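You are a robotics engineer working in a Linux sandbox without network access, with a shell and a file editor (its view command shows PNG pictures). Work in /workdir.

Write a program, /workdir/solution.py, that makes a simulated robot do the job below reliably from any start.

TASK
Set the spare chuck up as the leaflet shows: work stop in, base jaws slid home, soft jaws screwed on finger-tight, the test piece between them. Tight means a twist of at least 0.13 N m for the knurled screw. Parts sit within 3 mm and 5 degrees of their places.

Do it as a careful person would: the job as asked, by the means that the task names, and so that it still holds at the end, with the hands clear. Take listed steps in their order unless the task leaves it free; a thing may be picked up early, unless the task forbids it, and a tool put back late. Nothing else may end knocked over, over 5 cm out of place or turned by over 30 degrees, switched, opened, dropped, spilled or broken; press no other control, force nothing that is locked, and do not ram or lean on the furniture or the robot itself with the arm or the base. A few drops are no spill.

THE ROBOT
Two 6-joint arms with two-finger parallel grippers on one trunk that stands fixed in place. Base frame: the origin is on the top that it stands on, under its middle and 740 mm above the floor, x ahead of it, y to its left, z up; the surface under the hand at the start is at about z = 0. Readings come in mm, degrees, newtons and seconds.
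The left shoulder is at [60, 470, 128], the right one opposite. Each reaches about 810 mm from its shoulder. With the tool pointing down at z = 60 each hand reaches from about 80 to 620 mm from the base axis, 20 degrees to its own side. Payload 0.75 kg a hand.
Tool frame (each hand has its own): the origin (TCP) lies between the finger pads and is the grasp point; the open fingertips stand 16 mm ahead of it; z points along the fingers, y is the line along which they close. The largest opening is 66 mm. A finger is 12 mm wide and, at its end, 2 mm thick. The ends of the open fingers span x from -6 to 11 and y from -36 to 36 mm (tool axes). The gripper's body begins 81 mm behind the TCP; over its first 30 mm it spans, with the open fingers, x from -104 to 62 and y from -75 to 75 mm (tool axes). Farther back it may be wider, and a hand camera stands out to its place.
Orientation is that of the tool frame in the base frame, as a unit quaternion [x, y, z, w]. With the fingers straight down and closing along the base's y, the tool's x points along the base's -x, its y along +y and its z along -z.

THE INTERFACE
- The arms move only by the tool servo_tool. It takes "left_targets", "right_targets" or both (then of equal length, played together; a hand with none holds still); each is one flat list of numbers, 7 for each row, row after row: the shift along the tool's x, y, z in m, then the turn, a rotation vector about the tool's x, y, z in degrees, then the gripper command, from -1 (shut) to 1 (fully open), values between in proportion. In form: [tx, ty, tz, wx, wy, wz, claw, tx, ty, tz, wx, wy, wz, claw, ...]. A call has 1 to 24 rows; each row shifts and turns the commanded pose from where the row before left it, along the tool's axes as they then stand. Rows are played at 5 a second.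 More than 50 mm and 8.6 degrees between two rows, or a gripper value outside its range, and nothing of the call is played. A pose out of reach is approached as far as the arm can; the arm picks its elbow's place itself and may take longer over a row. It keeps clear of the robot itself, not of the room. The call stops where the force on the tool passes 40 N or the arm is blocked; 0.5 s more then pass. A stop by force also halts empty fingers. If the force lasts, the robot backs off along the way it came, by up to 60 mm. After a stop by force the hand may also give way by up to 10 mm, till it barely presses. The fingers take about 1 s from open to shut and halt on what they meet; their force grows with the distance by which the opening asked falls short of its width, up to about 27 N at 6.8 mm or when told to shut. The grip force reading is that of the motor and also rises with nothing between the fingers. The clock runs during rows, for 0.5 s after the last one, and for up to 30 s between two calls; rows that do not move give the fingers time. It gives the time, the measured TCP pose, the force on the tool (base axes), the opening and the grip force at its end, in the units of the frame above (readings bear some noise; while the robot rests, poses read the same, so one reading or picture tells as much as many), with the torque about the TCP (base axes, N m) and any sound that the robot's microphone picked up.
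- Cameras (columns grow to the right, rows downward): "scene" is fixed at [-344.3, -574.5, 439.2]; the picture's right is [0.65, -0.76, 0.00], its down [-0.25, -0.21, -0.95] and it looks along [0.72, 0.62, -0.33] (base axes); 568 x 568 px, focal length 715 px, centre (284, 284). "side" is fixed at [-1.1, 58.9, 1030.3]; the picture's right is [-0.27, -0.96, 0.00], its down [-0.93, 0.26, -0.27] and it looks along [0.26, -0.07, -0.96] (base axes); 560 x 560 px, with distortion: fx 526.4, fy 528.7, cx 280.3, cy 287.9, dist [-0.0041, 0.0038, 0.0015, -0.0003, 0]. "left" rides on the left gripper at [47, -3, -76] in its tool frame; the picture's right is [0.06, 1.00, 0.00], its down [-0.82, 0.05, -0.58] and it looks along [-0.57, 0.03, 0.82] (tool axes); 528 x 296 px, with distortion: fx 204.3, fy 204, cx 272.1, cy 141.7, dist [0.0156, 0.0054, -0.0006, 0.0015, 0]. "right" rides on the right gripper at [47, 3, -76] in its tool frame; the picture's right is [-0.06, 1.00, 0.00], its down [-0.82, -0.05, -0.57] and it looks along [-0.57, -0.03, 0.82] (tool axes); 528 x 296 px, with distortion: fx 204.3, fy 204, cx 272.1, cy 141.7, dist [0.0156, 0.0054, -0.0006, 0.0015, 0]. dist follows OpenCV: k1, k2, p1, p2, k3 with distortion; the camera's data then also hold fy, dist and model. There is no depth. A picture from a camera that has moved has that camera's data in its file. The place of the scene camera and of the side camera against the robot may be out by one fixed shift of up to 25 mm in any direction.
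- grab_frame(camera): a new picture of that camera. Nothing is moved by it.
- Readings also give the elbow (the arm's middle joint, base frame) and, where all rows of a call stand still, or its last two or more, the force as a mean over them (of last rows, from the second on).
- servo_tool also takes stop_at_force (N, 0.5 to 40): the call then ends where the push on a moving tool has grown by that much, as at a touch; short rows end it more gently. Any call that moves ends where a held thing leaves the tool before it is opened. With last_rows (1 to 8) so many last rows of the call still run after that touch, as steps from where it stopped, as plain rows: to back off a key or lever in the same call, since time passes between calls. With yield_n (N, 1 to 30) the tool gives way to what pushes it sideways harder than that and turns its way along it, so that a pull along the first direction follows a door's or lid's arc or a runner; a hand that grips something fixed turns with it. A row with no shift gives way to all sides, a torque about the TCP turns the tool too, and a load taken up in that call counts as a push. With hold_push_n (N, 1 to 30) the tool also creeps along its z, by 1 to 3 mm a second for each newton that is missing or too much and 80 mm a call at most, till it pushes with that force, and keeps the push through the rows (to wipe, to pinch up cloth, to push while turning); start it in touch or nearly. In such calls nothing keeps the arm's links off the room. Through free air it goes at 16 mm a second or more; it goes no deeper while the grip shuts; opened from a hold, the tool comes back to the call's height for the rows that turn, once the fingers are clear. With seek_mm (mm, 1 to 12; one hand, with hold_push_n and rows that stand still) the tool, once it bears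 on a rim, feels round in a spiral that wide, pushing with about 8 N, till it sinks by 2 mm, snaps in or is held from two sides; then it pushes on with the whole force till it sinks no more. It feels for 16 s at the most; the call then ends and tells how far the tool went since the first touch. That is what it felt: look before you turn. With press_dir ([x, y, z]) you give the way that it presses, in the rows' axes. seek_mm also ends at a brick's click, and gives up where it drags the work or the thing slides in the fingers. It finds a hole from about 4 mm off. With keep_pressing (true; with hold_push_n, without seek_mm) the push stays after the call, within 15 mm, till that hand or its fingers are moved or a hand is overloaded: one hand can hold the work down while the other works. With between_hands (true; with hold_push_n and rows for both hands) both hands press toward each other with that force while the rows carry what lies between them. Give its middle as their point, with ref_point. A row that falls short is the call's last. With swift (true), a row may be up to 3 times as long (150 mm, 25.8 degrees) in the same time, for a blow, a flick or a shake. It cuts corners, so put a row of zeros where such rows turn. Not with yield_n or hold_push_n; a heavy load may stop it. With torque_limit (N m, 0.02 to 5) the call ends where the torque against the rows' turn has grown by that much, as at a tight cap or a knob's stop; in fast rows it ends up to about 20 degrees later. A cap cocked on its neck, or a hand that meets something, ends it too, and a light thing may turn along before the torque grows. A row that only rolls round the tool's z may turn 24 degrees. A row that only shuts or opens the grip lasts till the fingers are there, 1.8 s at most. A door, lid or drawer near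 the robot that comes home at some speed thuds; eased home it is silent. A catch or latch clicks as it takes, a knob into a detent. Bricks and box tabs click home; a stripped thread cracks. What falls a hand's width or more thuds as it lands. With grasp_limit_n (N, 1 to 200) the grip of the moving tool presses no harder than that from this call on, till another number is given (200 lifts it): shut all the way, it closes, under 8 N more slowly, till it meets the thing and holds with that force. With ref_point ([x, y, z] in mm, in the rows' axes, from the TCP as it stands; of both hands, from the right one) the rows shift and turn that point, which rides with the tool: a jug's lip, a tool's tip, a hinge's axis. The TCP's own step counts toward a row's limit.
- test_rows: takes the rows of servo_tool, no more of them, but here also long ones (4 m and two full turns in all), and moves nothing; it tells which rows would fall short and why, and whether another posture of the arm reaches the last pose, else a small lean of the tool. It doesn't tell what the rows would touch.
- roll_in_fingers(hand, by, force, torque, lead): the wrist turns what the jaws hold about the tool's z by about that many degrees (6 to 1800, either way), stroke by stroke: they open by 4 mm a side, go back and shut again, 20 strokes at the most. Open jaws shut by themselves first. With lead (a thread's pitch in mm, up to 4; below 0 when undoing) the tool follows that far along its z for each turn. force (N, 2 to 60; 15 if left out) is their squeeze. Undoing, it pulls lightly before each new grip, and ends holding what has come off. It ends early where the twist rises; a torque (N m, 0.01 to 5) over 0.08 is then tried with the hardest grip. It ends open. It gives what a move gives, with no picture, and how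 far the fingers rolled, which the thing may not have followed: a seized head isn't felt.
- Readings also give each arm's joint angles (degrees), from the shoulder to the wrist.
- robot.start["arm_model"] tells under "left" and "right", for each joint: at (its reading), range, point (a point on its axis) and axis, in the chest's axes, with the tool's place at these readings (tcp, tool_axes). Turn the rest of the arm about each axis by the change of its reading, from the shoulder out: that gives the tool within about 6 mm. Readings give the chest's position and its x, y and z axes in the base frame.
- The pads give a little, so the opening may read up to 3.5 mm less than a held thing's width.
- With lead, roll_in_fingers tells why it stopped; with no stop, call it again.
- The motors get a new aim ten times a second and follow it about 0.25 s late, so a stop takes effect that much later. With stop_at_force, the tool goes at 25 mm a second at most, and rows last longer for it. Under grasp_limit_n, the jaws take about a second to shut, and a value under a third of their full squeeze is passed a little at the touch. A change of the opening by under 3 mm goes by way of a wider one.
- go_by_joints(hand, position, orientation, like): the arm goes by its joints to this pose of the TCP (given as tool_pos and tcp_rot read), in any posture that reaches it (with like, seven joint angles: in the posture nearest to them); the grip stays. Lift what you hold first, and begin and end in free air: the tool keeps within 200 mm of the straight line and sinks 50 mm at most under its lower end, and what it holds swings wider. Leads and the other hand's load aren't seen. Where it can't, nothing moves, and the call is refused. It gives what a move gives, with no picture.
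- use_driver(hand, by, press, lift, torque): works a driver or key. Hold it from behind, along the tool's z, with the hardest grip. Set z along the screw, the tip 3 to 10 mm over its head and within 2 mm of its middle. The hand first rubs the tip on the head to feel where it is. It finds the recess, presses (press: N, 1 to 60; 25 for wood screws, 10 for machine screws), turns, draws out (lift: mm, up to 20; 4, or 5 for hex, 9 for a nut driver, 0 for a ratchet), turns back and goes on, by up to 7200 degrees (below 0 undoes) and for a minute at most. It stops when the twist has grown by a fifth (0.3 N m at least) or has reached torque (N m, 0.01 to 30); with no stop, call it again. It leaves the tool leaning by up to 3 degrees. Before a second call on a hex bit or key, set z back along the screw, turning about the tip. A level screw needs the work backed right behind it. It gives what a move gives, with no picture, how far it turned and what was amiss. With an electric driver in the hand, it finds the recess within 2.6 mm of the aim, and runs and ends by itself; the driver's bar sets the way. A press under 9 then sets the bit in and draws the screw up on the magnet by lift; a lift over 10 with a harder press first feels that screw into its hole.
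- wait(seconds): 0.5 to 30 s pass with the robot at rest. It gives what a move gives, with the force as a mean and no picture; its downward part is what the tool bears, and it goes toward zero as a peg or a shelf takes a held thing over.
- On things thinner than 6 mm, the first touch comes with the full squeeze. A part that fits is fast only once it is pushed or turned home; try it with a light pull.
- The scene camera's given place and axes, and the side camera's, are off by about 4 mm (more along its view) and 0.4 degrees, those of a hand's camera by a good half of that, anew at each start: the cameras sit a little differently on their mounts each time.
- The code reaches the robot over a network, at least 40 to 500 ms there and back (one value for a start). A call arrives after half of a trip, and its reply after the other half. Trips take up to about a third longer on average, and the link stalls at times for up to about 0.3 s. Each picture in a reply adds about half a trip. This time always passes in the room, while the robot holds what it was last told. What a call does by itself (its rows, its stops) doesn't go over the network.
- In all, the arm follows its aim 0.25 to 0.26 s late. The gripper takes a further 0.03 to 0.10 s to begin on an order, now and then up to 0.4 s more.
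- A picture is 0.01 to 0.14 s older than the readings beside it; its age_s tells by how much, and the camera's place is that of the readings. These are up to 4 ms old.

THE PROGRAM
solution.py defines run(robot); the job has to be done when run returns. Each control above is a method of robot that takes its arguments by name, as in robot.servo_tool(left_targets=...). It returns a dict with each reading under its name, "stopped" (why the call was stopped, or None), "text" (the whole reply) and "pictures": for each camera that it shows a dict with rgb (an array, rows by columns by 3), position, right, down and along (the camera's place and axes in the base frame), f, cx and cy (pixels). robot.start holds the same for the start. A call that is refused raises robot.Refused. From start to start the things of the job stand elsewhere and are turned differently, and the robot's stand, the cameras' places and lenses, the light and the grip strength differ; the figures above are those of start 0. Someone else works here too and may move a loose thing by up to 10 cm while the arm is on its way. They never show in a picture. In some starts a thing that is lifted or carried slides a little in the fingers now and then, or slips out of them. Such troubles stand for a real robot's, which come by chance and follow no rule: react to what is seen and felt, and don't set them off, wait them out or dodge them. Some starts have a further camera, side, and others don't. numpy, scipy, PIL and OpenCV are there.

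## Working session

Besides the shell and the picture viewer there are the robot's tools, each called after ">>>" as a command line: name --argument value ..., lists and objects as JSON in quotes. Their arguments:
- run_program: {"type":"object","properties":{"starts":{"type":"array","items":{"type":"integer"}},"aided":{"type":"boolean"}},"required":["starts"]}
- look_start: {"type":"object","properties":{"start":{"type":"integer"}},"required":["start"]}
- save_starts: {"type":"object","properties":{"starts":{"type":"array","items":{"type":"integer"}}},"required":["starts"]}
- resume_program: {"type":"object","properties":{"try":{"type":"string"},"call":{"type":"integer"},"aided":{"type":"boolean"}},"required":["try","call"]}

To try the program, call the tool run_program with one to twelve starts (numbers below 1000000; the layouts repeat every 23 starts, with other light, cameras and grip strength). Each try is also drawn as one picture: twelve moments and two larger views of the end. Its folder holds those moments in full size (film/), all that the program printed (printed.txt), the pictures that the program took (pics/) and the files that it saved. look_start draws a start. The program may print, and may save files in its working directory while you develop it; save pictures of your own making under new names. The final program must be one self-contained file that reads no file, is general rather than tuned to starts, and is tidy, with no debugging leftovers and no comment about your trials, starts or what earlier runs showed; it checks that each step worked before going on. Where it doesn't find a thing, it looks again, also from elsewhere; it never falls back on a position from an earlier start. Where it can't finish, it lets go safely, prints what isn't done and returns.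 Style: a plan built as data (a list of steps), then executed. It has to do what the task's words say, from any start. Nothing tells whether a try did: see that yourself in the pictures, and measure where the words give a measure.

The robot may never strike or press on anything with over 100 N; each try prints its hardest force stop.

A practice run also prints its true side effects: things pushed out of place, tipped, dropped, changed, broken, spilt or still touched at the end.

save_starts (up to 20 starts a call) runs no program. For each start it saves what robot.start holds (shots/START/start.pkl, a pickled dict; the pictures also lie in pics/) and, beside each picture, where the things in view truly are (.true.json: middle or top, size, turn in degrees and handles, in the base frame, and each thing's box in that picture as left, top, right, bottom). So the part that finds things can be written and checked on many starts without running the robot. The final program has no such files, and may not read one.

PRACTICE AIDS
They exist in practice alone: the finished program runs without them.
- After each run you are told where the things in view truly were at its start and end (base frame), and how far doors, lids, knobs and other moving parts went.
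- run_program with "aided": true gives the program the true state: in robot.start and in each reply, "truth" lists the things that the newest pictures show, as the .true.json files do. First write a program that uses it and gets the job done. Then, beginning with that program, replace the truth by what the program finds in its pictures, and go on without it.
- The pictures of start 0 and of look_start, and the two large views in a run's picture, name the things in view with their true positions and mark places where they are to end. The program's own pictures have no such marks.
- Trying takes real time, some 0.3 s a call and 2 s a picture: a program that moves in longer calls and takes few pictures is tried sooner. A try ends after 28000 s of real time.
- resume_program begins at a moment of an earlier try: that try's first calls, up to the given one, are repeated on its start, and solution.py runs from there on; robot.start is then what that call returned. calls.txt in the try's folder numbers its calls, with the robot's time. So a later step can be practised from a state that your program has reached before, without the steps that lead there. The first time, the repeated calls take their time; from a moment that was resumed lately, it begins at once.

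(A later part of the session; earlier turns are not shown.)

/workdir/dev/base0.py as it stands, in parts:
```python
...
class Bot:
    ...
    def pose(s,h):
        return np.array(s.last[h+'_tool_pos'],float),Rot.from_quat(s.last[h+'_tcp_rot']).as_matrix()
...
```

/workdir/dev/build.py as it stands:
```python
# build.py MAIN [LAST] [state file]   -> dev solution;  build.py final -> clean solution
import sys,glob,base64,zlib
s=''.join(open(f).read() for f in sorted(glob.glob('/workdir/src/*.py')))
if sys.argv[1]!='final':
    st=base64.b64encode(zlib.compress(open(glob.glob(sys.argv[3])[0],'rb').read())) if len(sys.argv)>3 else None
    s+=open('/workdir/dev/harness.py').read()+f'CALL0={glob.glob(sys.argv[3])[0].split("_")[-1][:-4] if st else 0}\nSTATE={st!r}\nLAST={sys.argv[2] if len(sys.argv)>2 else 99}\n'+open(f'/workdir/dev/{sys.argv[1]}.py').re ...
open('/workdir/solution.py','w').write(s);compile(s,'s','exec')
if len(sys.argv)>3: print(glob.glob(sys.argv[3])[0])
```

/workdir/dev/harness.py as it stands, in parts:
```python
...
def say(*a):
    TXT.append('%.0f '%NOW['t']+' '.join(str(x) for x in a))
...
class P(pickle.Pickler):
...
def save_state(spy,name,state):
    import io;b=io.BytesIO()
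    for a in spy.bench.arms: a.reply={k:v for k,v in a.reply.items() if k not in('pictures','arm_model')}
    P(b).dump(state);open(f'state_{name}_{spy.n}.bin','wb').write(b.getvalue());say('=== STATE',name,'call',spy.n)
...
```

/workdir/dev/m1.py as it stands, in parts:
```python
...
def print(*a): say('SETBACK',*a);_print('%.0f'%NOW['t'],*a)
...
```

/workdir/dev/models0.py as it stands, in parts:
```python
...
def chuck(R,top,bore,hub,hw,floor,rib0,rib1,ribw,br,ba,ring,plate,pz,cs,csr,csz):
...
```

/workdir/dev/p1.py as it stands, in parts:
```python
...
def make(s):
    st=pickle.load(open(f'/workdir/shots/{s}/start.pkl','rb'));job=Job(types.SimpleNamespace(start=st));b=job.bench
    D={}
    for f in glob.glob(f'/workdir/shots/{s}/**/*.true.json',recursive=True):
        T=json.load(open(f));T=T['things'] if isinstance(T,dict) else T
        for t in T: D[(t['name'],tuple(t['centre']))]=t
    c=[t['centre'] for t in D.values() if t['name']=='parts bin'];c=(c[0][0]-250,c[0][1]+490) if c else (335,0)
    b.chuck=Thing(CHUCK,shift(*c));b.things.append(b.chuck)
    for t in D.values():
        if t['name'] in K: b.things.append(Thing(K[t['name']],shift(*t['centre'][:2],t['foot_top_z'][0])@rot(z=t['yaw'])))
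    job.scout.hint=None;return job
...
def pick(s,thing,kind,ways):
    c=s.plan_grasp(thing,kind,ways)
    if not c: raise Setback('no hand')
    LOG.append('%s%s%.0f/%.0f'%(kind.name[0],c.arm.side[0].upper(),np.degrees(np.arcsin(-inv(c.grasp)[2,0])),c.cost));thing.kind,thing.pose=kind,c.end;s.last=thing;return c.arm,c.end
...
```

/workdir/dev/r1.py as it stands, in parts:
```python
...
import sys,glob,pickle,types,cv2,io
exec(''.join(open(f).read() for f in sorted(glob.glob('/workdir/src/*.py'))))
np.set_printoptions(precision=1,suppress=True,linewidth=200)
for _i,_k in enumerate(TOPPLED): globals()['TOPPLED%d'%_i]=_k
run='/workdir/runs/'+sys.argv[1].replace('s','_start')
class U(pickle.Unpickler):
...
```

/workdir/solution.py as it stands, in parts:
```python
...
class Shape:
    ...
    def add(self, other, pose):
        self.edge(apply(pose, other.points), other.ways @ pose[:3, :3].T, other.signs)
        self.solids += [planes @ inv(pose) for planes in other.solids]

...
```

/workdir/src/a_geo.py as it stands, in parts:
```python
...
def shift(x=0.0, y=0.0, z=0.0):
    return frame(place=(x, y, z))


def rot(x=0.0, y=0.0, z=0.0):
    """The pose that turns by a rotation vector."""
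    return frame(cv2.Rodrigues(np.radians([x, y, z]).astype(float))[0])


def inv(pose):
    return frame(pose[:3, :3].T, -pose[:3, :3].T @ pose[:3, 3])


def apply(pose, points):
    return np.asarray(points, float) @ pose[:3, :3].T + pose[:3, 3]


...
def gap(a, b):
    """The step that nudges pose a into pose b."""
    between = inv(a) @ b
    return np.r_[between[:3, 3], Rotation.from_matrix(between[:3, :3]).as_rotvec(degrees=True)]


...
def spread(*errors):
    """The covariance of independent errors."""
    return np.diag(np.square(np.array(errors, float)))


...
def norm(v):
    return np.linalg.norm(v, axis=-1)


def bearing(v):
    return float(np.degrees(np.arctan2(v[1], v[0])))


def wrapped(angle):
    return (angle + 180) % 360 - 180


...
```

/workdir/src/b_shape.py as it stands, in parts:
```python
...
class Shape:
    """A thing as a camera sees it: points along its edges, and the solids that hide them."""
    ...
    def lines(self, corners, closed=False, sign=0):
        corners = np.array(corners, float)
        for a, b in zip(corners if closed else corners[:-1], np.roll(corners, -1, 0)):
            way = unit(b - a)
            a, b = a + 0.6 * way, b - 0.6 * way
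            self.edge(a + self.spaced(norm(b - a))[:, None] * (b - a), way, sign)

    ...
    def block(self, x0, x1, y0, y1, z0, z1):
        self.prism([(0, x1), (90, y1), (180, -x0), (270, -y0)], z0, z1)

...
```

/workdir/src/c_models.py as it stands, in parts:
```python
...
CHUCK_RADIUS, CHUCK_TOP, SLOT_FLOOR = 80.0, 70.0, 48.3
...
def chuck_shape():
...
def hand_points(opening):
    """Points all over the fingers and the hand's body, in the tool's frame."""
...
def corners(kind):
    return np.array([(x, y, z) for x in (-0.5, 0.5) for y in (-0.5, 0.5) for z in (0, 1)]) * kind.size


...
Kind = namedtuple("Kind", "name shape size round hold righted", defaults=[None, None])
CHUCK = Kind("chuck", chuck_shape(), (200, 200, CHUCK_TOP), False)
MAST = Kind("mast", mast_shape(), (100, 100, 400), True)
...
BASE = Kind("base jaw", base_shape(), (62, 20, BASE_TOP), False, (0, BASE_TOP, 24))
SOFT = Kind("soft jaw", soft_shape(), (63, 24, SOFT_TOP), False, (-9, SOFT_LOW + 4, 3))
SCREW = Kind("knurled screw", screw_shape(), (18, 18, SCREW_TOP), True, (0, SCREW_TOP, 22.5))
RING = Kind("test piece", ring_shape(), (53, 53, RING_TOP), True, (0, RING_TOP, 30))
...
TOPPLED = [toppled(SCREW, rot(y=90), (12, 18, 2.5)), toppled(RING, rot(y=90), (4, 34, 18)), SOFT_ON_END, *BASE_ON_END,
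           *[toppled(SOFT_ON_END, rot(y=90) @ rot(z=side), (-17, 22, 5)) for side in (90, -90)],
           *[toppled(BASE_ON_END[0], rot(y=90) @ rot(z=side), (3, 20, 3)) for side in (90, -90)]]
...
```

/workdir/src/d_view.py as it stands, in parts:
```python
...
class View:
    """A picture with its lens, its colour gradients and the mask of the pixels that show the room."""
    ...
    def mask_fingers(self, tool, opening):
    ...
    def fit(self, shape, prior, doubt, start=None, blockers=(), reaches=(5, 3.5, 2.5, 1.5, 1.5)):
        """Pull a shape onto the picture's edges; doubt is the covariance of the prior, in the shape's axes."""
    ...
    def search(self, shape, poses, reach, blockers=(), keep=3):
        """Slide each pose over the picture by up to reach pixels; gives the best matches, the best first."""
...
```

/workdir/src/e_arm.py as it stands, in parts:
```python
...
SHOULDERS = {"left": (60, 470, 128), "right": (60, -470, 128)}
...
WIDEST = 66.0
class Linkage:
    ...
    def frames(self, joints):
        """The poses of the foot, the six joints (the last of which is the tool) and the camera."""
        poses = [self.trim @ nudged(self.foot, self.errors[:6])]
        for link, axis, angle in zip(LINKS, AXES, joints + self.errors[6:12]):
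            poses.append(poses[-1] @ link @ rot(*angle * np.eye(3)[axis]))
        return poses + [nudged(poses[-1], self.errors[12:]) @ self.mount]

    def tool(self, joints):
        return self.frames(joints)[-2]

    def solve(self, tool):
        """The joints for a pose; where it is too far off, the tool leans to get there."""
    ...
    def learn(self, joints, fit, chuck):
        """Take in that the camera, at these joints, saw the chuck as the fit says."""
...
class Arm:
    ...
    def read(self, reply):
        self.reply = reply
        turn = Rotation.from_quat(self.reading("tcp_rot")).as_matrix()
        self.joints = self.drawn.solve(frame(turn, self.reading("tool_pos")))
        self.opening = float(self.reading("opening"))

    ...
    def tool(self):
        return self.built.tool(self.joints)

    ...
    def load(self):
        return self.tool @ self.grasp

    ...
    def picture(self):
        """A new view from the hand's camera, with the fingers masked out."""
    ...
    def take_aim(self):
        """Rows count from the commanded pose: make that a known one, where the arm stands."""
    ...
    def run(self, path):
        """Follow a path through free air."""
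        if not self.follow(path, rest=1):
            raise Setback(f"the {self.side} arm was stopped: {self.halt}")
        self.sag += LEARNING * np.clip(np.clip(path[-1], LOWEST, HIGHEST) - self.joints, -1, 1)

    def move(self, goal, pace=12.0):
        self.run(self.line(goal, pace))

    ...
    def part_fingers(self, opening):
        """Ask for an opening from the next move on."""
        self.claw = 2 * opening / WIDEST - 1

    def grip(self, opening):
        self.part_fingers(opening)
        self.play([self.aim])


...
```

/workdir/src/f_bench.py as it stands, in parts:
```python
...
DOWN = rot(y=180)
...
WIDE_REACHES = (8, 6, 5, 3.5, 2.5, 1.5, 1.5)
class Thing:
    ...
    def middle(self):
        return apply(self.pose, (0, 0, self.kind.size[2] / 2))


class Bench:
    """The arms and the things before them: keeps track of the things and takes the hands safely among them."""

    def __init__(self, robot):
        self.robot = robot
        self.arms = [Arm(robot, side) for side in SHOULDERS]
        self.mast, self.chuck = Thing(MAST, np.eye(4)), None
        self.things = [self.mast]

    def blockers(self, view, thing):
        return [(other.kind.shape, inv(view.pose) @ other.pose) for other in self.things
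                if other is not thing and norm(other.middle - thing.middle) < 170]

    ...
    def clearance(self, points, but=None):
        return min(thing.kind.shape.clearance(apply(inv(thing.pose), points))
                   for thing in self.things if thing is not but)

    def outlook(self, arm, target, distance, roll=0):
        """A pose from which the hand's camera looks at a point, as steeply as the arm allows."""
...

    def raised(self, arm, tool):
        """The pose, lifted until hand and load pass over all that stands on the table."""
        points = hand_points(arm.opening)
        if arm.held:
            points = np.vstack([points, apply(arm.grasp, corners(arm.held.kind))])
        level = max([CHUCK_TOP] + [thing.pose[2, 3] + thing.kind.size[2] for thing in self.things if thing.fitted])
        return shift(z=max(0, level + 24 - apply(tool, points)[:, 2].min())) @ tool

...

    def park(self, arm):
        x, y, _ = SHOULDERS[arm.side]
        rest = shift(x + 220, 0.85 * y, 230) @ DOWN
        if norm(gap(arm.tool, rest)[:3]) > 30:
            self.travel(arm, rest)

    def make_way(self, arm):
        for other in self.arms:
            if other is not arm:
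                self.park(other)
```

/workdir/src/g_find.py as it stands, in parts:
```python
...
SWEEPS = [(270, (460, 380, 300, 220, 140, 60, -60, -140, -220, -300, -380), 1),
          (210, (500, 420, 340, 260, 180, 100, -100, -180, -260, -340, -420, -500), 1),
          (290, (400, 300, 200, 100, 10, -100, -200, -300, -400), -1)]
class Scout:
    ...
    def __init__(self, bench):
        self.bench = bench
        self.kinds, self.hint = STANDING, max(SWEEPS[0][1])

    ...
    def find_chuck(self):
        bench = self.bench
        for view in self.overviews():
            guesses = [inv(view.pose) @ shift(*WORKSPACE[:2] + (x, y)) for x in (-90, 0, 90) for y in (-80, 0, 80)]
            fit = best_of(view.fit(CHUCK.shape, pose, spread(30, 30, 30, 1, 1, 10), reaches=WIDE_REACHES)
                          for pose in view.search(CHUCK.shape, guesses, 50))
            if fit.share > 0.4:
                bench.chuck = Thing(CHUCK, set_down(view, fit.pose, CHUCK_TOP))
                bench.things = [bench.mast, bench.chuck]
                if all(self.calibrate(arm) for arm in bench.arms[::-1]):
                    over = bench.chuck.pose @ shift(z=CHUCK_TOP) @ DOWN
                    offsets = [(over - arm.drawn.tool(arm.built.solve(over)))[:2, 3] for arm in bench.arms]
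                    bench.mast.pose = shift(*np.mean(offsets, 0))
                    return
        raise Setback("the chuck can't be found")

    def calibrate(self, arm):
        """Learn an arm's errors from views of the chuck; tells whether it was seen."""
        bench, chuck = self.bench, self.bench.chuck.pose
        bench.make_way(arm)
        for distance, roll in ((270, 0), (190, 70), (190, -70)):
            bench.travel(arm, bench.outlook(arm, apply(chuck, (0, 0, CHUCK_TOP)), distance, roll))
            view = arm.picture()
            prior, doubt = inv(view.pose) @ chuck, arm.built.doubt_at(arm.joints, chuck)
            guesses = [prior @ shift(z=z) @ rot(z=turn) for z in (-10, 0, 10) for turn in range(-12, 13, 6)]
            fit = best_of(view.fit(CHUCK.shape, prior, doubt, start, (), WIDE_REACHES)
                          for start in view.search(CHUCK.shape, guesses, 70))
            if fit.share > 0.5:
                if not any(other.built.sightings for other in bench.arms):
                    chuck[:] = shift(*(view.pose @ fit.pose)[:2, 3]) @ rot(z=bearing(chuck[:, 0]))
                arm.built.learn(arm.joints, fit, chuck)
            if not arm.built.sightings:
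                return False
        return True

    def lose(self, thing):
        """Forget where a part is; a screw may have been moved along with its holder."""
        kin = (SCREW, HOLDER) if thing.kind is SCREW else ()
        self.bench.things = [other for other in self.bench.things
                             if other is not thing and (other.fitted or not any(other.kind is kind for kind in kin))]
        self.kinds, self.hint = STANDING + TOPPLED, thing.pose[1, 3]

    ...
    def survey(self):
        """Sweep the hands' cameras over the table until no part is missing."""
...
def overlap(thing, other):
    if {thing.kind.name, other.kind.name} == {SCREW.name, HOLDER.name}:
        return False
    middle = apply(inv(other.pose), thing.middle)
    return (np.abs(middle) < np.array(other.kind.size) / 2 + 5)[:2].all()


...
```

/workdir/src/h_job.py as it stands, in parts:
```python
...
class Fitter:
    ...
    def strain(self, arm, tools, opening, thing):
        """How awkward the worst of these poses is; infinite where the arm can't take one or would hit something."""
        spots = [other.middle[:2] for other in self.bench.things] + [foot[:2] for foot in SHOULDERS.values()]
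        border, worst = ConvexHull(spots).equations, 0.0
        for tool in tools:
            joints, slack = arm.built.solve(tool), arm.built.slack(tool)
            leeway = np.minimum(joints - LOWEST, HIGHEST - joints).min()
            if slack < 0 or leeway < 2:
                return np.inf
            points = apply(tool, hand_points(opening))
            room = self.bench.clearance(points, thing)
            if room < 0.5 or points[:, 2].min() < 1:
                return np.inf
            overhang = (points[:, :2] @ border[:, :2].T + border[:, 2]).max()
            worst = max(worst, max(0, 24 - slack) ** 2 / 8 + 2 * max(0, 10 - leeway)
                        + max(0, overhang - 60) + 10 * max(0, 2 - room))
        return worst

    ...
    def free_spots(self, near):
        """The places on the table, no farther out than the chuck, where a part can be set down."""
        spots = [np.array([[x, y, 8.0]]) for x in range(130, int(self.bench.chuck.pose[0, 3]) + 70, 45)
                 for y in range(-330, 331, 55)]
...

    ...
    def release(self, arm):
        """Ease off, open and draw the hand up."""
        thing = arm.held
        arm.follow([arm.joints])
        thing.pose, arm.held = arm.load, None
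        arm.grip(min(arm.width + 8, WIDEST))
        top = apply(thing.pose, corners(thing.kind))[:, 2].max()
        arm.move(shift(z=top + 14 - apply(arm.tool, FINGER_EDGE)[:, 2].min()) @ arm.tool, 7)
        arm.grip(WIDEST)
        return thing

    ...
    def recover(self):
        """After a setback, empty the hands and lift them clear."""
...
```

View /workdir/v/a.png

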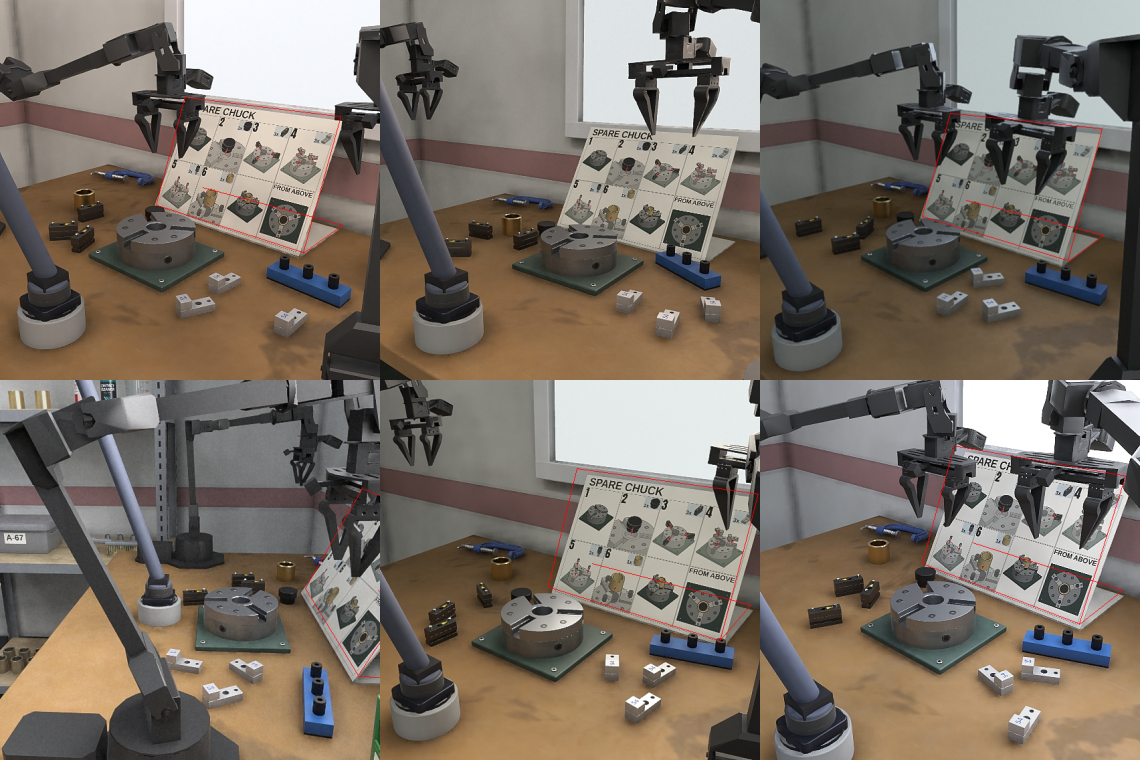

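```bash
cd /workdir && python3 - <<'E'
import sys;sys.path.insert(0,'dev');from ed import sub
sub('c','''def finger_points(''','''def leaflet_shape():
    shape = Shape(5.0, bevel=1.0)
    face = shift(-96, 0, 1) @ rot(y=28)
    board = Shape(5.0)
    board.lines([(0, -210, 0), (0, -210, 297), (0, 210, 297), (0, 210, 0)], True)
    board.block(0, 3, -210, 210, 0, 297)
    shape.add(board, face)
    shape.block(-94, 96, -210, 210, 0, 2)
    return shape


def finger_points(''','''CHUCK = Kind("chuck", chuck_shape(), (200, 200, CHUCK_TOP), False)
''','''CHUCK = Kind("chuck", chuck_shape(), (160, 160, CHUCK_TOP), True)
LEAFLET = Kind("leaflet", leaflet_shape(), (192, 420, 265), False)
''')
sub('d','''                return Fit(pose, 0.0, 0, np.zeros((6, 6)))''','''                return Fit(pose)''',
'''        return Fit(pose, float(hits.mean()), int(hits.sum()), known)
''','''        facing = (normals @ COMPASS.T) ** 4
        return Fit(pose, hits.mean(), hits.sum(), (hits @ facing / (facing.sum(0) + 2)).min(), known)
''','''Fit = namedtuple("Fit", "pose share hits known")
''','''COMPASS = np.array([rot(z=angle)[:2, 0] for angle in range(0, 180, 15)])
# share: the part of the edge points that hit an edge; weakest: the same for the direction that does worst.
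Fit = namedtuple("Fit", "pose share hits weakest known", defaults=[0.0, 0, 0.0, None])
''','default=Fit(np.eye(4), 0.0, 0, None)','default=Fit(np.eye(4))')
E
cat > dev/lg.py <<'E'
# helpers for offline work on logged runs
import sys,glob,pickle,types,cv2,time
exec(''.join(open(f).read() for f in sorted(glob.glob('/workdir/src/*.py'))))
np.set_printoptions(precision=1,suppress=True,linewidth=200)
for _i,_k in enumerate(TOPPLED): globals()['TOPPLED%d'%_i]=_k
class U(pickle.Unpickler):
    def persistent_load(s,k): return None if k=='robot' else globals()[k]
class Log:
    def __init__(s,run,state=2):
        s.dir=run if '/' in run else '/workdir/runs/'+run.replace('s','_start');s.name=s.dir.split('/')[-1].replace('_start','s')
        s.job,_=U(open(glob.glob(f'{s.dir}/state_{state}_*')[0],'rb')).load();s.b=s.job.bench
        s.EV=pickle.load(open(f'{s.dir}/ev.pkl','rb'));s.P={e[1]:e for e in s.EV if e[0]=='pic'};s.V={e[1]:e for e in s.EV if e[0]=='view'}
        c=[t['centre'] for e in s.P.values() for t in e[4] or [] if t['name']=='parts bin']
        s.off=s.b.chuck.pose@shift(250-c[0][0],-490-c[0][1]) if c else np.eye(4)   # truth frame -> my frame
    def view(s,i):
        p=dict(s.P[i][3]);p['rgb']=cv2.imdecode(p['rgb'],1);v=View(p);v.mask_fingers(inv(s.V[i][4]),s.V[i][5])
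        a=s.b.arms[s.V[i][2]=='right'];a.joints=s.V[i][6];v.pose=a.built.frames(a.joints)[-1];v.raw=p['rgb'];return a,v
    def truth(s,name,i=None):
        return [t for k,e in s.P.items() if i in(None,k) for t in e[4] or [] if name in t['name']]
def kn(k): return next(n for n,v in globals().items() if v is k and n not in('_k','k'))
def ds(t): return f'{kn(t.kind)} {t.pose[:3,3].round()} {bearing(t.pose[:,0]):.0f}'
E
cat > /tmp/d.py <<'E'
exec(open('/workdir/dev/lg.py').read())
def go(run):
    L=Log(run);t=L.truth('leaflet')
    T=L.off@shift(*t[0]['centre'][:2])@rot(z=t[0]['yaw']+90) if t else L.b.chuck.pose@shift(284)
    o=[]
    for i in range(0,14):
        a,v=L.view(i);pr=inv(v.pose)@L.b.chuck.pose@shift(270)
        g=[pr@shift(x,y)@rot(z=r) for x in(-20,0,20) for y in range(-100,101,25) for r in(-4,0,4)]
        f=max([v.fit(LEAFLET.shape,pr,spread(30,60,1,.3,.3,5),st,[(CHUCK.shape,inv(v.pose)@L.b.chuck.pose)],WIDE_REACHES) for st in v.search(LEAFLET.shape,g,14,[(CHUCK.shape,inv(v.pose)@L.b.chuck.pose)])]+[Fit(pr)],key=lambda f:f.weakest)
        if f.weakest>.45: e=gap(T,v.pose@f.pose);o.append('%d:%.2f/%d(%.0f,%.0f,%.0f)'%(i,f.weakest,f.hits,e[0],e[1],e[5]))
    return L.name+('' if t else '?')+' '+' '.join(o)
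from multiprocessing import Pool
print('\n'.join(Pool(2).map(go,sorted(glob.glob('/workdir/runs/020*')))))
E
time python3 /tmp/d.py
```

```text
020s1 0:0.78/74(1,1,1) 1:0.67/73(1,3,1) 2:0.71/52(2,1,0) 3:0.92/99(1,-0,0) 4:0.62/76(3,-5,0) 6:0.54/123(-3,3,0) 7:0.63/123(-2,0,0) 8:0.64/115(-1,-1,0) 9:0.92/148(-0,0,0) 10:0.56/112(0,-2,0) 11:0.59/87(1,-3,0) 12:0.66/99(1,-1,1) 13:0.81/118(1,1,1)
020s11 0:0.76/54(2,3,1) 1:0.78/59(2,3,1) 2:0.81/62(2,2,1) 3:0.87/86(2,-7,1) 4:0.60/50(1,102,0) 6:0.53/86(-6,2,0) 8:0.62/70(-2,-6,0) 9:0.64/58(-0,-8,1) 10:0.87/71(2,-8,1)
020s13 0:0.91/88(1,-0,-0) 1:0.77/76(3,3,-0) 2:0.79/66(2,0,-0) 3:0.82/73(3,-6,-0) 4:0.73/53(3,103,-0) 6:0.64/71(-2,-2,-1) 7:0.78/66(0,-2,-1) 8:0.91/83(1,-1,-1) 9:0.64/46(3,-6,-0)
020s2 0:0.88/86(2,0,0) 1:0.65/69(2,3,-0) 2:0.77/62(2,0,-0) 3:0.74/70(3,-6,-0) 6:0.64/74(-2,-4,-0) 7:0.88/87(0,-6,0) 8:0.85/78(2,-7,0) 9:0.53/37(3,-5,-0) 12:0.63/66(1,-1,0) 13:0.82/87(-0,-0,-1)
020s20 0:0.81/86(3,-1,-1) 2:0.72/68(2,-106,-0) 3:0.78/78(2,-3,-1) 4:0.75/68(3,-2,-0) 5:0.68/65(3,-3,-0) 6:0.71/116(0,0,-0) 7:0.71/112(-0,-2,-1) 8:0.86/131(0,0,-1) 9:0.93/144(1,1,-1) 10:0.66/105(1,0,-1) 11:0.66/92(1,0,-1) 12:0.55/108(2,1,-1) 13:0.89/148(1,-1,-0)
020s22 0:0.92/99(1,-0,0) 1:0.60/76(3,4,0) 2:0.57/40(1,-1,0) 3:0.92/91(-0,1,-0) 6:0.68/58(2,-9,0) 7:0.72/49(2,-7,0) 8:0.89/62(1,-0,-1) 9:0.56/35(3,-7,0) 13:0.62/32(32,20,0)
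020s3 0:0.90/87(1,0,1) 1:0.73/61(3,3,1) 2:0.76/55(2,2,1) 3:0.93/101(0,-1,0) 4:0.72/57(2,102,0) 6:0.51/85(-2,-7,0) 7:0.58/72(-2,-6,0) 8:0.64/60(-1,-5,0) 9:0.90/76(-0,-1,0) 13:0.73/56(2,4,1)
020s6 0:0.78/44(2,7,0) 1:0.54/69(2,3,0) 2:0.78/71(1,0,0) 4:0.67/66(3,-4,0) 5:0.56/73(3,-5,0) 6:0.57/102(1,-3,-0) 7:0.50/94(2,-6,0) 8:0.59/114(2,-9,0) 9:0.70/97(1,-3,0) 10:0.67/72(1,-4,0) 11:0.56/40(1,-5,0) 12:0.64/100(1,-1,0) 13:0.92/143(1,-0,0)
020s8 0:0.90/87(1,-0,-0) 1:0.69/69(2,2,-0) 2:0.77/45(2,-1,-1) 3:0.67/86(2,-10,-0) 6:0.59/66(-0,-10,-0) 7:0.65/51(0,-9,-0) 8:0.83/53(0,-1,-1) 13:0.81/62(0,-1,-0)
020s9 0:0.56/67(3,12,0) 2:0.74/72(3,2,0) 3:0.76/76(3,-4,0) 4:0.68/65(3,-4,0) 5:0.52/71(3,-6,0) 6:0.68/120(-2,3,-0) 7:0.73/123(-2,-0,-0) 8:0.75/113(-1,-1,-0) 9:0.65/107(-0,-2,-0) 10:0.92/139(0,-0,-0) 11:0.70/106(1,-2,0) 12:0.71/78(2,1,0) 13:0.72/104(2,1,0)
real	0m10.153s
user	0m16.556s
sys	0m0.315s
```

```bash
cd /workdir && python3 - <<'E'
import sys;sys.path.insert(0,'dev');from ed import sub
s=open('src/f_bench.py').read()
a=s.index('    def raised(self, arm, tool):');b=s.index('    def park(self, arm):')
sub('f',s[a:b],'''    def skimming(self, arm, tool):
        """The pose, at the height at which hand and load safely pass over what stands near them."""
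        points = hand_points(arm.opening)
        if arm.held:
            points = np.vstack([points, apply(arm.grasp, corners(arm.held.kind))])
        points = apply(tool, points)
        ground = np.full(len(points), 0 if arm.held else CHUCK_TOP)
        for thing in self.things:
            if thing is not arm.held and thing.kind.size[2] <= CHUCK_TOP:
                ground = np.maximum(ground, thing.top - 2 * np.maximum(thing.distance(points) - 22, 0))
        return shift(z=(ground + 22 - points[:, 2]).max()) @ tool

    def raised(self, arm, tool):
        return max(tool, self.skimming(arm, tool), key=lambda pose: pose[2, 3])

    def route(self, arm, start, end):
        """Joints along the way between two postures; near the mast, it swings out to turn the wrist."""
        stops, hand = [start, end], hand_points(WIDEST)
        room = [MAST.shape.clearance(apply(inv(self.mast.pose) @ arm.built.tool(joints), hand))
                for joints in np.linspace(start, end, 25)]
        if min(room) < min(20, room[0], room[-1]):
            wide = (start + end) / 2
            wide[0] = np.clip(wide[0], -65, 65)
            stops[1:1] = [np.r_[wide[:5], start[5]], np.r_[wide[:5], end[5]]]
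        for a, b in zip(stops, stops[1:]):
            far = norm(gap(arm.built.tool(a), arm.built.tool(b))[:3])
            yield from np.linspace(a, b, int(max(far / 25, np.abs(b - a).max() / 15)) + 2)[1:]

    def travel(self, arm, goal):
        """Go up, across and down to a pose; a load is carried no higher than it has to be."""
        if arm.aim is None:
            arm.take_aim()
        over, level = self.raised(arm, goal), self.skimming if arm.held else self.raised
        start, end = arm.built.solve(self.raised(arm, arm.tool)), arm.built.solve(over)
        across = [joints + wrapped(arm.built.solve(level(arm, arm.built.tool(joints))) - joints)
                  for joints in self.route(arm, start, end)]
        down = [arm.built.solve(shift(z=z) @ goal) for z in np.arange(0, (over - goal)[2, 3], 15)[::-1]]
        arm.run([start, *across[:-1], end, *down])

''','''        return apply(self.pose, (0, 0, self.kind.size[2] / 2))
''','''        return apply(self.pose, (0, 0, self.kind.size[2] / 2))

    @property
    def top(self):
        return apply(self.pose, corners(self.kind))[:, 2].max()

    def distance(self, points):
        """How far points are from the thing, seen from above."""
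        flat, half = apply(inv(self.pose), points)[..., :2], np.array(self.kind.size[:2]) / 2
        return norm(flat) - half[0] if self.kind.round else norm(np.maximum(np.abs(flat) - half, 0))
''','norm(other.middle - thing.middle) < 170]','other.distance(thing.middle) < 130]')
sub('h','''        top = apply(thing.pose, corners(thing.kind))[:, 2].max()
        arm.move(shift(z=top + 14''','''        arm.move(shift(z=thing.top + 14''',
'''        spots = [other.middle[:2] for other in self.bench.things] + [foot[:2] for foot in SHOULDERS.values()]
        border, worst = ConvexHull(spots).equations, 0.0
''','''        spots = [other.middle for other in self.bench.things if other.kind is not LEAFLET] + [*SHOULDERS.values()]
        border, worst = ConvexHull(np.array(spots)[:, :2]).equations, 0.0
''')
sub('g','''    middle = apply(inv(other.pose), thing.middle)
    return (np.abs(middle) < np.array(other.kind.size) / 2 + 5)[:2].all()
''','''    return other.distance(thing.middle) < 5
''','''                    bench.mast.pose = shift(*np.mean(offsets, 0))
''','''                    bench.mast.pose = shift(*np.mean(offsets, 0))
                    self.find_leaflet()
''','''                arm.built.learn(arm.joints, fit, chuck)
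''','''                arm.built.learn(arm.joints, fit, chuck)
                view.pose = arm.built.frames(arm.joints)[-1]
                self.chuck_views.append(view)
''','''    def lose(self, thing):''','''    def find_leaflet(self):
        """The leaflet stands behind the chuck, where the hands have to keep clear of it."""
        chuck, sights = self.bench.chuck.pose, []
        for view in self.chuck_views:
            prior, blockers = inv(view.pose) @ chuck @ shift(270), [(CHUCK.shape, inv(view.pose) @ chuck)]
            guesses = [prior @ shift(x, y) @ rot(z=turn)
                       for x, y, turn in product((-20, 0, 20), range(-125, 126, 25), (-4, 0, 4))]
            for start in view.search(LEAFLET.shape, guesses, 14, blockers):
                fit = view.fit(LEAFLET.shape, prior, spread(30, 60, 1, 0.3, 0.3, 5), start, blockers, WIDE_REACHES)
                if fit.weakest > 0.5:
                    sights.append((fit.weakest * fit.hits, view.pose @ fit.pose))
        if sights:
            self.bench.things.append(Thing(LEAFLET, max(sights, key=lambda sight: sight[0])[1]))

    def lose(self, thing):''','''        self.bench = bench
''','''        self.bench, self.chuck_views = bench, []
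''')
E
cat > dev/m5.py <<'E'
# practice only: topple parts on purpose, then photograph them from the sweeps
def HOOK(job,i):
    if i!=1: return
    b,F=job.bench,job.fitter;job.scout.survey();rs=np.random.RandomState(int(b.chuck.pose[0,3]*10)%1000);lost=[]
    for kind,how,n in ((BASE,'side',0),(BASE,'end',1),(SOFT,'side',0),(SOFT,'end',1),(SCREW,'',0),(SCREW,'',2),(RING,'end',0)):
        th=[t for t in b.things if t.kind is kind][n]
        for _ in range(2):
          try:
            spots=F.free_spots(th.middle)[:6] if kind is SCREW else [th.pose[:2,3]]+F.free_spots(th.middle)[:5]
            R={'side':rot(x=52*rs.choice([-1,1])),'end':rot(y=-74 if kind is not RING else 62),'':rot(y=15)}[how]
            z=-apply(R,corners(kind))[:,2].min()+(4 if how else 15)
            ways=[(shift(*sp,z)@rot(z=a)@R)[None] for sp in spots[:3] for a in range(0,360,30)]
            arm,end=F.pick(th,kind,ways);b.travel(arm,end@inv(arm.grasp));th.pose,arm.held=arm.load,None
            arm.grip(WIDEST);arm.move(arm.tool@shift(z=-35),7);arm.move(b.raised(arm,arm.tool));lost.append(th);break
          except Setback as e: print('topple',kind.name,e);F.recover();break
    for th in lost: job.scout.lose(th)
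    save_state(b.robot,'T',(job,1))
    for x,ys,way in SWEEPS[:2]:
        for y in ys:
            arm=b.arms[y<0];b.make_way(arm);arm.part_fingers(WIDEST);b.travel(arm,shift(x,y,210)@rot(z=-90*way*np.sign(y))@DOWN);arm.picture()
    say('CLOSE from pic',NOW['pic']+1)
    for th in lost:
        arm=b.arms[th.middle[1]<b.chuck.middle[1]];b.make_way(arm)
        for roll in (0,70,-70): b.travel(arm,b.outlook(arm,th.middle*(1,1,0),240,roll));arm.picture()
    raise Exception('done')
E
sed -i 's/arm=b.arms\[th.middle\[1\]<b.chuck.middle\[1\]\]/arm=b.arms[int(th.middle[1]<b.chuck.middle[1])]/' dev/m5.py; cat dev/m1.py >> dev/m5.py; python3 dev/build.py m5; python3 dev/p1.py 0 6
```

```text
0 [285.  50.] 4s bL20/41 sR20/20 kR0/2 kR30/30 tL0/3
6 [185. 100.] 5s kL20/20 kR30/30 kR0/1
12 [235.  50.] 3s wL0/1 bL10/10 sR20/20 kR0/1 kR20/27 tL0/3
18 [235.  50.] 3s bL10/10 sR20/20 kR20/20 kR0/1 tL0/4
```

>>> run_program --starts '[1,4,8]' --aided true

```text
start 1: the program ran to its end; ended at 241 s after 94 calls; force stops 1, the hardest at 40 N; side effects: none; picture: runs/021_start1/film.png
truly, at the start (base frame, mm): work stop middle [271.0, 212.0, 17.0], turned -116.0 degrees; base jaw middle [171.0, 241.0, 21.0], turned 176.0 degrees; soft jaw middle [120.0, -106.0, 15.0], turned -88.0 degrees; base jaw middle [67.0, 229.0, 21.0], turned 150.0 degrees; soft jaw middle [177.0, -178.0, 15.0], turned -5.0 degrees; base jaw middle [139.0, 313.0, 21.0], turned 2.0 degrees; soft jaw middle [197.0, -302.0, 15.0], turned -87.0 degrees; test piece middle [319.0, 350.0, 24.0], turned -88.0 degrees; knurled screw middle [252.0, -104.0, 25.0], turned -87.0 degrees; knurled screw middle [254.0, -154.0, 25.0], turned -87.0 degrees; knurled screw middle [257.0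, -204.0, 25.0], turned -87.0 degrees; leaflet middle [446.0, 35.0, 133.0], turned -85.0 degrees; parts bin middle [435.0, -440.0, 63.0], turned -90.0 degrees; screw holder middle [254.0, -154.0, 12.0], turned -87.0 degrees
truly, at the end (base frame, mm): work stop middle [271.0, 212.0, 17.0], turned -116.0 degrees; base jaw middle [118.0, -247.0, 31.0], turned -77.0 degrees; soft jaw middle [135.0, -126.0, 31.0], turned 119.0 degrees; base jaw middle [89.0, 219.0, 10.0], turned -120.0 degrees; soft jaw middle [174.0, -183.0, 15.0], turned 0.0 degrees; base jaw middle [139.0, 313.0, 21.0], turned 2.0 degrees; soft jaw middle [197.0, -302.0, 15.0], turned -87.0 degrees; test piece middle [319.0, 350.0, 24.0], turned -88.0 degrees; knurled screw middle [252.0, -104.0, 25.0], turned -87.0 degrees; knurled screw middle [254.0, -154.0, 25.0], turned -87.0 degrees; knurled screw middle [257.0, -204.0, 25.0], turned -87.0 degrees; screw holder middle [254.0, -154.0, 12.0], turned -87.0 degrees; g clamp middle [495.0, 490.0, 13.0], turned -80.0 degrees; leaflet middle [468.0, 37.0, 133.0], turned -88.0 degrees; parts bin middle [435.0, -440.0, 63.0], turned -90.0 degrees
206 topple soft jaw the right arm was stopped: stopped in row 6 (right hand): the force on the tool passed its limit at 40 N (the readings are from after the stop); the commanded pose is now the measured one
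241    plan = self.plan_grasp(thing, kind, ways)
  File "solution.py", line 1693, in pg
    t=time.process_time();c=_pg(s,thing,kind,ways)
                            ~~~^^^^^^^^^^^^^^^^^^^
  File "solution.py", line 1186, in plan_grasp
    cost += min(starts) + min(ends)
                          ~~~^^^^^^
ValueError: min() iterable argument is empty

start 4: the program ran to its end; ended at 505 s after 213 calls; force stops 0; side effects: none; picture: runs/021_start4/film.png
truly, at the start (base frame, mm): work stop middle [451.0, 184.0, 17.0], turned -104.0 degrees; base jaw middle [361.0, 175.0, 21.0], turned 176.0 degrees; soft jaw middle [250.0, -170.0, 15.0], turned 7.0 degrees; base jaw middle [222.0, 257.0, 21.0], turned -53.0 degrees; soft jaw middle [222.0, -254.0, 15.0], turned 11.0 degrees; base jaw middle [342.0, 312.0, 21.0], turned -82.0 degrees; soft jaw middle [308.0, -290.0, 15.0], turned 27.0 degrees; test piece middle [412.0, 269.0, 24.0], turned -64.0 degrees; knurled screw middle [458.0, -152.0, 25.0], turned -117.0 degrees; knurled screw middle [436.0, -196.0, 25.0], turned -117.0 degrees; knurled screw middle [413.0, -241.0, 25.0], turned -117.0 degrees; screw holder middle [436.0, -196.0, 12.0], turned -117.0 degrees
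truly, at the end (base frame, mm): work stop middle [451.0, 184.0, 17.0], turned -104.0 degrees; base jaw middle [337.0, 177.0, 10.0], turned -90.0 degrees; soft jaw middle [247.0, -165.0, 15.0], turned 32.0 degrees; base jaw middle [196.0, 245.0, 31.0], turned 27.0 degrees; soft jaw middle [195.0, -251.0, 31.0], turned 0.0 degrees; base jaw middle [342.0, 312.0, 21.0], turned -82.0 degrees; soft jaw middle [307.0, -290.0, 15.0], turned 29.0 degrees; test piece middle [377.0, 249.0, 27.0], turned -59.0 degrees; knurled screw middle [392.0, -150.0, 9.0], turned 119.0 degrees; knurled screw middle [257.0, -316.0, 9.0], turned 119.0 degrees; knurled screw middle [413.0, -241.0, 25.0], turned -117.0 degrees; screw holder middle [436.0, -196.0, 12.0], turned -117.0 degrees; g clamp middle [645.0, 440.0, 13.0], turned -80.0 degrees; parts bin middle [585.0, -490.0, 63.0], turned -90.0 degrees; leaflet middle [610.0, -5.0, 133.0], turned -93.0 degrees
504 Traceback (most recent call last):
  File "solution.py", line 1713, in run
    if 'HOOK' in globals(): HOOK(job,i)
                            ~~~~^^^^^^^
  File "solution.py", line 1690, in HOOK
    raise Exception('done')
Exception: done

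start 8: the program ran to its end; ended at 486 s after 227 calls; force stops 0; side effects: none; picture: runs/021_start8/film.png
truly, at the start (base frame, mm): work stop middle [442.0, 285.0, 17.0], turned -98.0 degrees; base jaw middle [247.0, 269.0, 21.0], turned 164.0 degrees; soft jaw middle [241.0, -76.0, 15.0], turned 7.0 degrees; base jaw middle [335.0, 316.0, 21.0], turned -151.0 degrees; soft jaw middle [351.0, -67.0, 15.0], turned -34.0 degrees; base jaw middle [242.0, 429.0, 21.0], turned 172.0 degrees; soft jaw middle [279.0, -157.0, 15.0], turned -25.0 degrees; test piece middle [455.0, 399.0, 24.0], turned -66.0 degrees; knurled screw middle [426.0, -142.0, 25.0], turned -82.0 degrees; knurled screw middle [433.0, -192.0, 25.0], turned -82.0 degrees; knurled screw middle [439.0, -241.0, 25.0], turned -82.0 degrees; screw holder middle [433.0, -192.0, 12.0], turned -82.0 degrees; leaflet middle [595.0, 77.0, 133.0], turned -86.0 degrees; parts bin middle [585.0, -390.0, 63.0], turned -90.0 degrees
truly, at the end (base frame, mm): work stop middle [442.0, 285.0, 17.0], turned -98.0 degrees; base jaw middle [274.0, 272.0, 10.0], turned 90.0 degrees; soft jaw middle [244.0, -74.0, 15.0], turned 60.0 degrees; base jaw middle [310.0, 306.0, 34.0], turned 27.0 degrees; soft jaw middle [351.0, -67.0, 15.0], turned -34.0 degrees; base jaw middle [242.0, 429.0, 21.0], turned 172.0 degrees; soft jaw middle [253.0, -156.0, 31.0], turned 0.0 degrees; test piece middle [433.0, 361.0, 27.0], turned -31.0 degrees; knurled screw middle [333.0, -271.0, 9.0], turned -97.0 degrees; knurled screw middle [379.0, -210.0, 9.0], turned -85.0 degrees; knurled screw middle [439.0, -241.0, 25.0], turned -82.0 degrees; g clamp middle [645.0, 540.0, 13.0], turned -80.0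 degrees; screw holder middle [432.0, -192.0, 12.0], turned -82.0 degrees; leaflet middle [595.0, 77.0, 133.0], turned -86.0 degrees; parts bin middle [585.0, -390.0, 63.0], turned -90.0 degrees
486 Traceback (most recent call last):
  File "solution.py", line 1713, in run
    if 'HOOK' in globals(): HOOK(job,i)
                            ~~~~^^^^^^^
  File "solution.py", line 1690, in HOOK
    raise Exception('done')
Exception: done
```

```bash
cd /workdir; grep -E "PLAN|SETBACK|stopped|travel<HOOK|move<HOOK" runs/021_start1/trace.txt | cut -c1-170; grep -E "CLOSE|STATE" runs/021_start[48]/trace.txt; grep -B1 "STATE T" runs/021_start4/trace.txt | head -1;  for s in 4 8; do grep -E "pic" runs/021_start$s/trace.txt | grep -v CLOSE | tail -1;done; python3 - <<'E'
exec(open('/workdir/dev/lg.py').read())
for r in ('021s1','021s4','021s8'):
    L=Log(r,1);t=L.truth('leaflet')[0];print([ds(t) for t in L.b.things],apply(L.off,t['centre']),t['yaw']+90)
E
```

```text
109 PLAN base jaw [62 20 34] left pitch 0 cost 0 slack 226 [-85 -11 140 -4 52 -58] [-60 22 115 -28 92 -112] cpu 0.1
132 49  travel<HOOK 22 l [0.5 2.4 0.1 0.5 0.2 -0.3] o19.7 F[0 -0 -1]  
135 51  move<HOOK 7 l [127.7 193.4 56.5] o65.6 F[-1 3 1]  
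137 52  move<HOOK 8 l [128.4 193.0 129.1] o65.6 F[0 -1 -3]  
137 PLAN base jaw [62 20 34] left pitch 0 cost 0 slack 67 [-62 -8 137 -4 52 121] [-94 53 67 103 36 -122] cpu 0.0
158 60  travel<HOOK 24 l [-6.6 395.4 155.8 -9.4 59.6 -97.3] o19.7 F[-1 1 -0]  
163 61  travel<HOOK 24 l [-12.4 378.2 135.3 49.9 15.1 50.5] o19.7 F[-2 3 -3]  
167 62  travel<HOOK 18 l [17.3 11.3 -3.4 1.1 -0.9 1.2] o19.7 F[2 4 1]  left hand out of reach, approached as far as the arm can: row 17 (row 17: the arm would meet the ro
170 64  move<HOOK 7 l [125.5 -216.1 82.4] o65.9 F[2 -6 -2]  the left forearm leant on something, up to 15 N
172 65  move<HOOK 7 l [124.8 -216.7 156.5] o65.9 F[0 -0 -2]  the left forearm leant on something, up to 12 N
172 PLAN soft jaw [63 24 30] right pitch 0 cost 0 slack 125 [70 6 127 0 48 -102] [77 39 87 -10 106 -98] cpu 0.0
197 76  travel<HOOK 15 r [-0.5 1.2 0.4 0.1 -0.3 0.1] o23.5 F[-0 0 0]  
205 78  move<HOOK 6 r [167.4 -159.5 55.0] o65.9 F[-1 -1 3]  stops so far: 1, the hardest at 40 N stopped in row 6 (right hand): the force on the tool passed its limit at 
206 SETBACK topple soft jaw the right arm was stopped: stopped in row 6 (right hand): the force on the tool passed its limit at 40 N (the readings are from after the stop
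210 PLAN soft jaw [63 24 30] right pitch -20 cost 30 slack 344 [78 7 129 11 26 160] [54 10 141 91 48 -141] cpu 0.1
231 90  travel<HOOK 24 r [85.4 16.0 29.7 -39.4 19.7 -78.1] o23.5 F[1 3 -1]  stops so far: 1, the hardest at 40 N
236 91  travel<HOOK 22 r [-1.1 -2.1 0.3 -0.3 0.3 0.2] o23.5 F[1 0 2]  stops so far: 1, the hardest at 40 N
239 93  move<HOOK 6 r [149.3 -154.2 54.6] o65.9 F[0 2 -2]  stops so far: 1, the hardest at 40 N
241 94  move<HOOK 7 r [148.3 -154.8 126.4] o65.9 F[0 0 -3]  stops so far: 1, the hardest at 40 N
241 SETBACK    plan = self.plan_grasp(thing, kind, ways)
runs/021_start4/trace.txt:0 === STATE 0 call 0
runs/021_start4/trace.txt:45 === STATE 1 call 19
runs/021_start4/trace.txt:318 === STATE T call 119
runs/021_start4/trace.txt:397 CLOSE from pic 46
runs/021_start8/trace.txt:0 === STATE 0 call 0
runs/021_start8/trace.txt:36 === STATE 1 call 16
runs/021_start8/trace.txt:337 === STATE T call 133
runs/021_start8/trace.txt:398 CLOSE from pic 56
318 119  move<HOOK 6 l [345.9 238.6 122.9] o66.1 F[-1 1 -2]  
301 114  move<pick 5 l [-2.8 -1.4 -5.6]t1.2 o52.8 F[0 0 -7]  
320 127  move<pick 5 l [2.8 -0.8 -6.0]t0.9 o52.6 F[0 0 -7]  
['MAST [  5. -11.   0.] 0', 'CHUCK [190.  42.   0.] -0', 'LEAFLET [452.  26.   1.] 5'] [451.   26.1 133. ] 5.0
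['MAST [-6.  6.  0.] 0', 'CHUCK [329.   3.   0.] -0', 'LEAFLET [605.  -4.   1.] -3'] [603.6  -3.9 133. ] -3.0
['MAST [ 9. -8.  0.] 0', 'CHUCK [344.  93.   0.] 1', 'LEAFLET [605.  72.   1.] 4'] [604.5  72.4 133. ] 4.0
```

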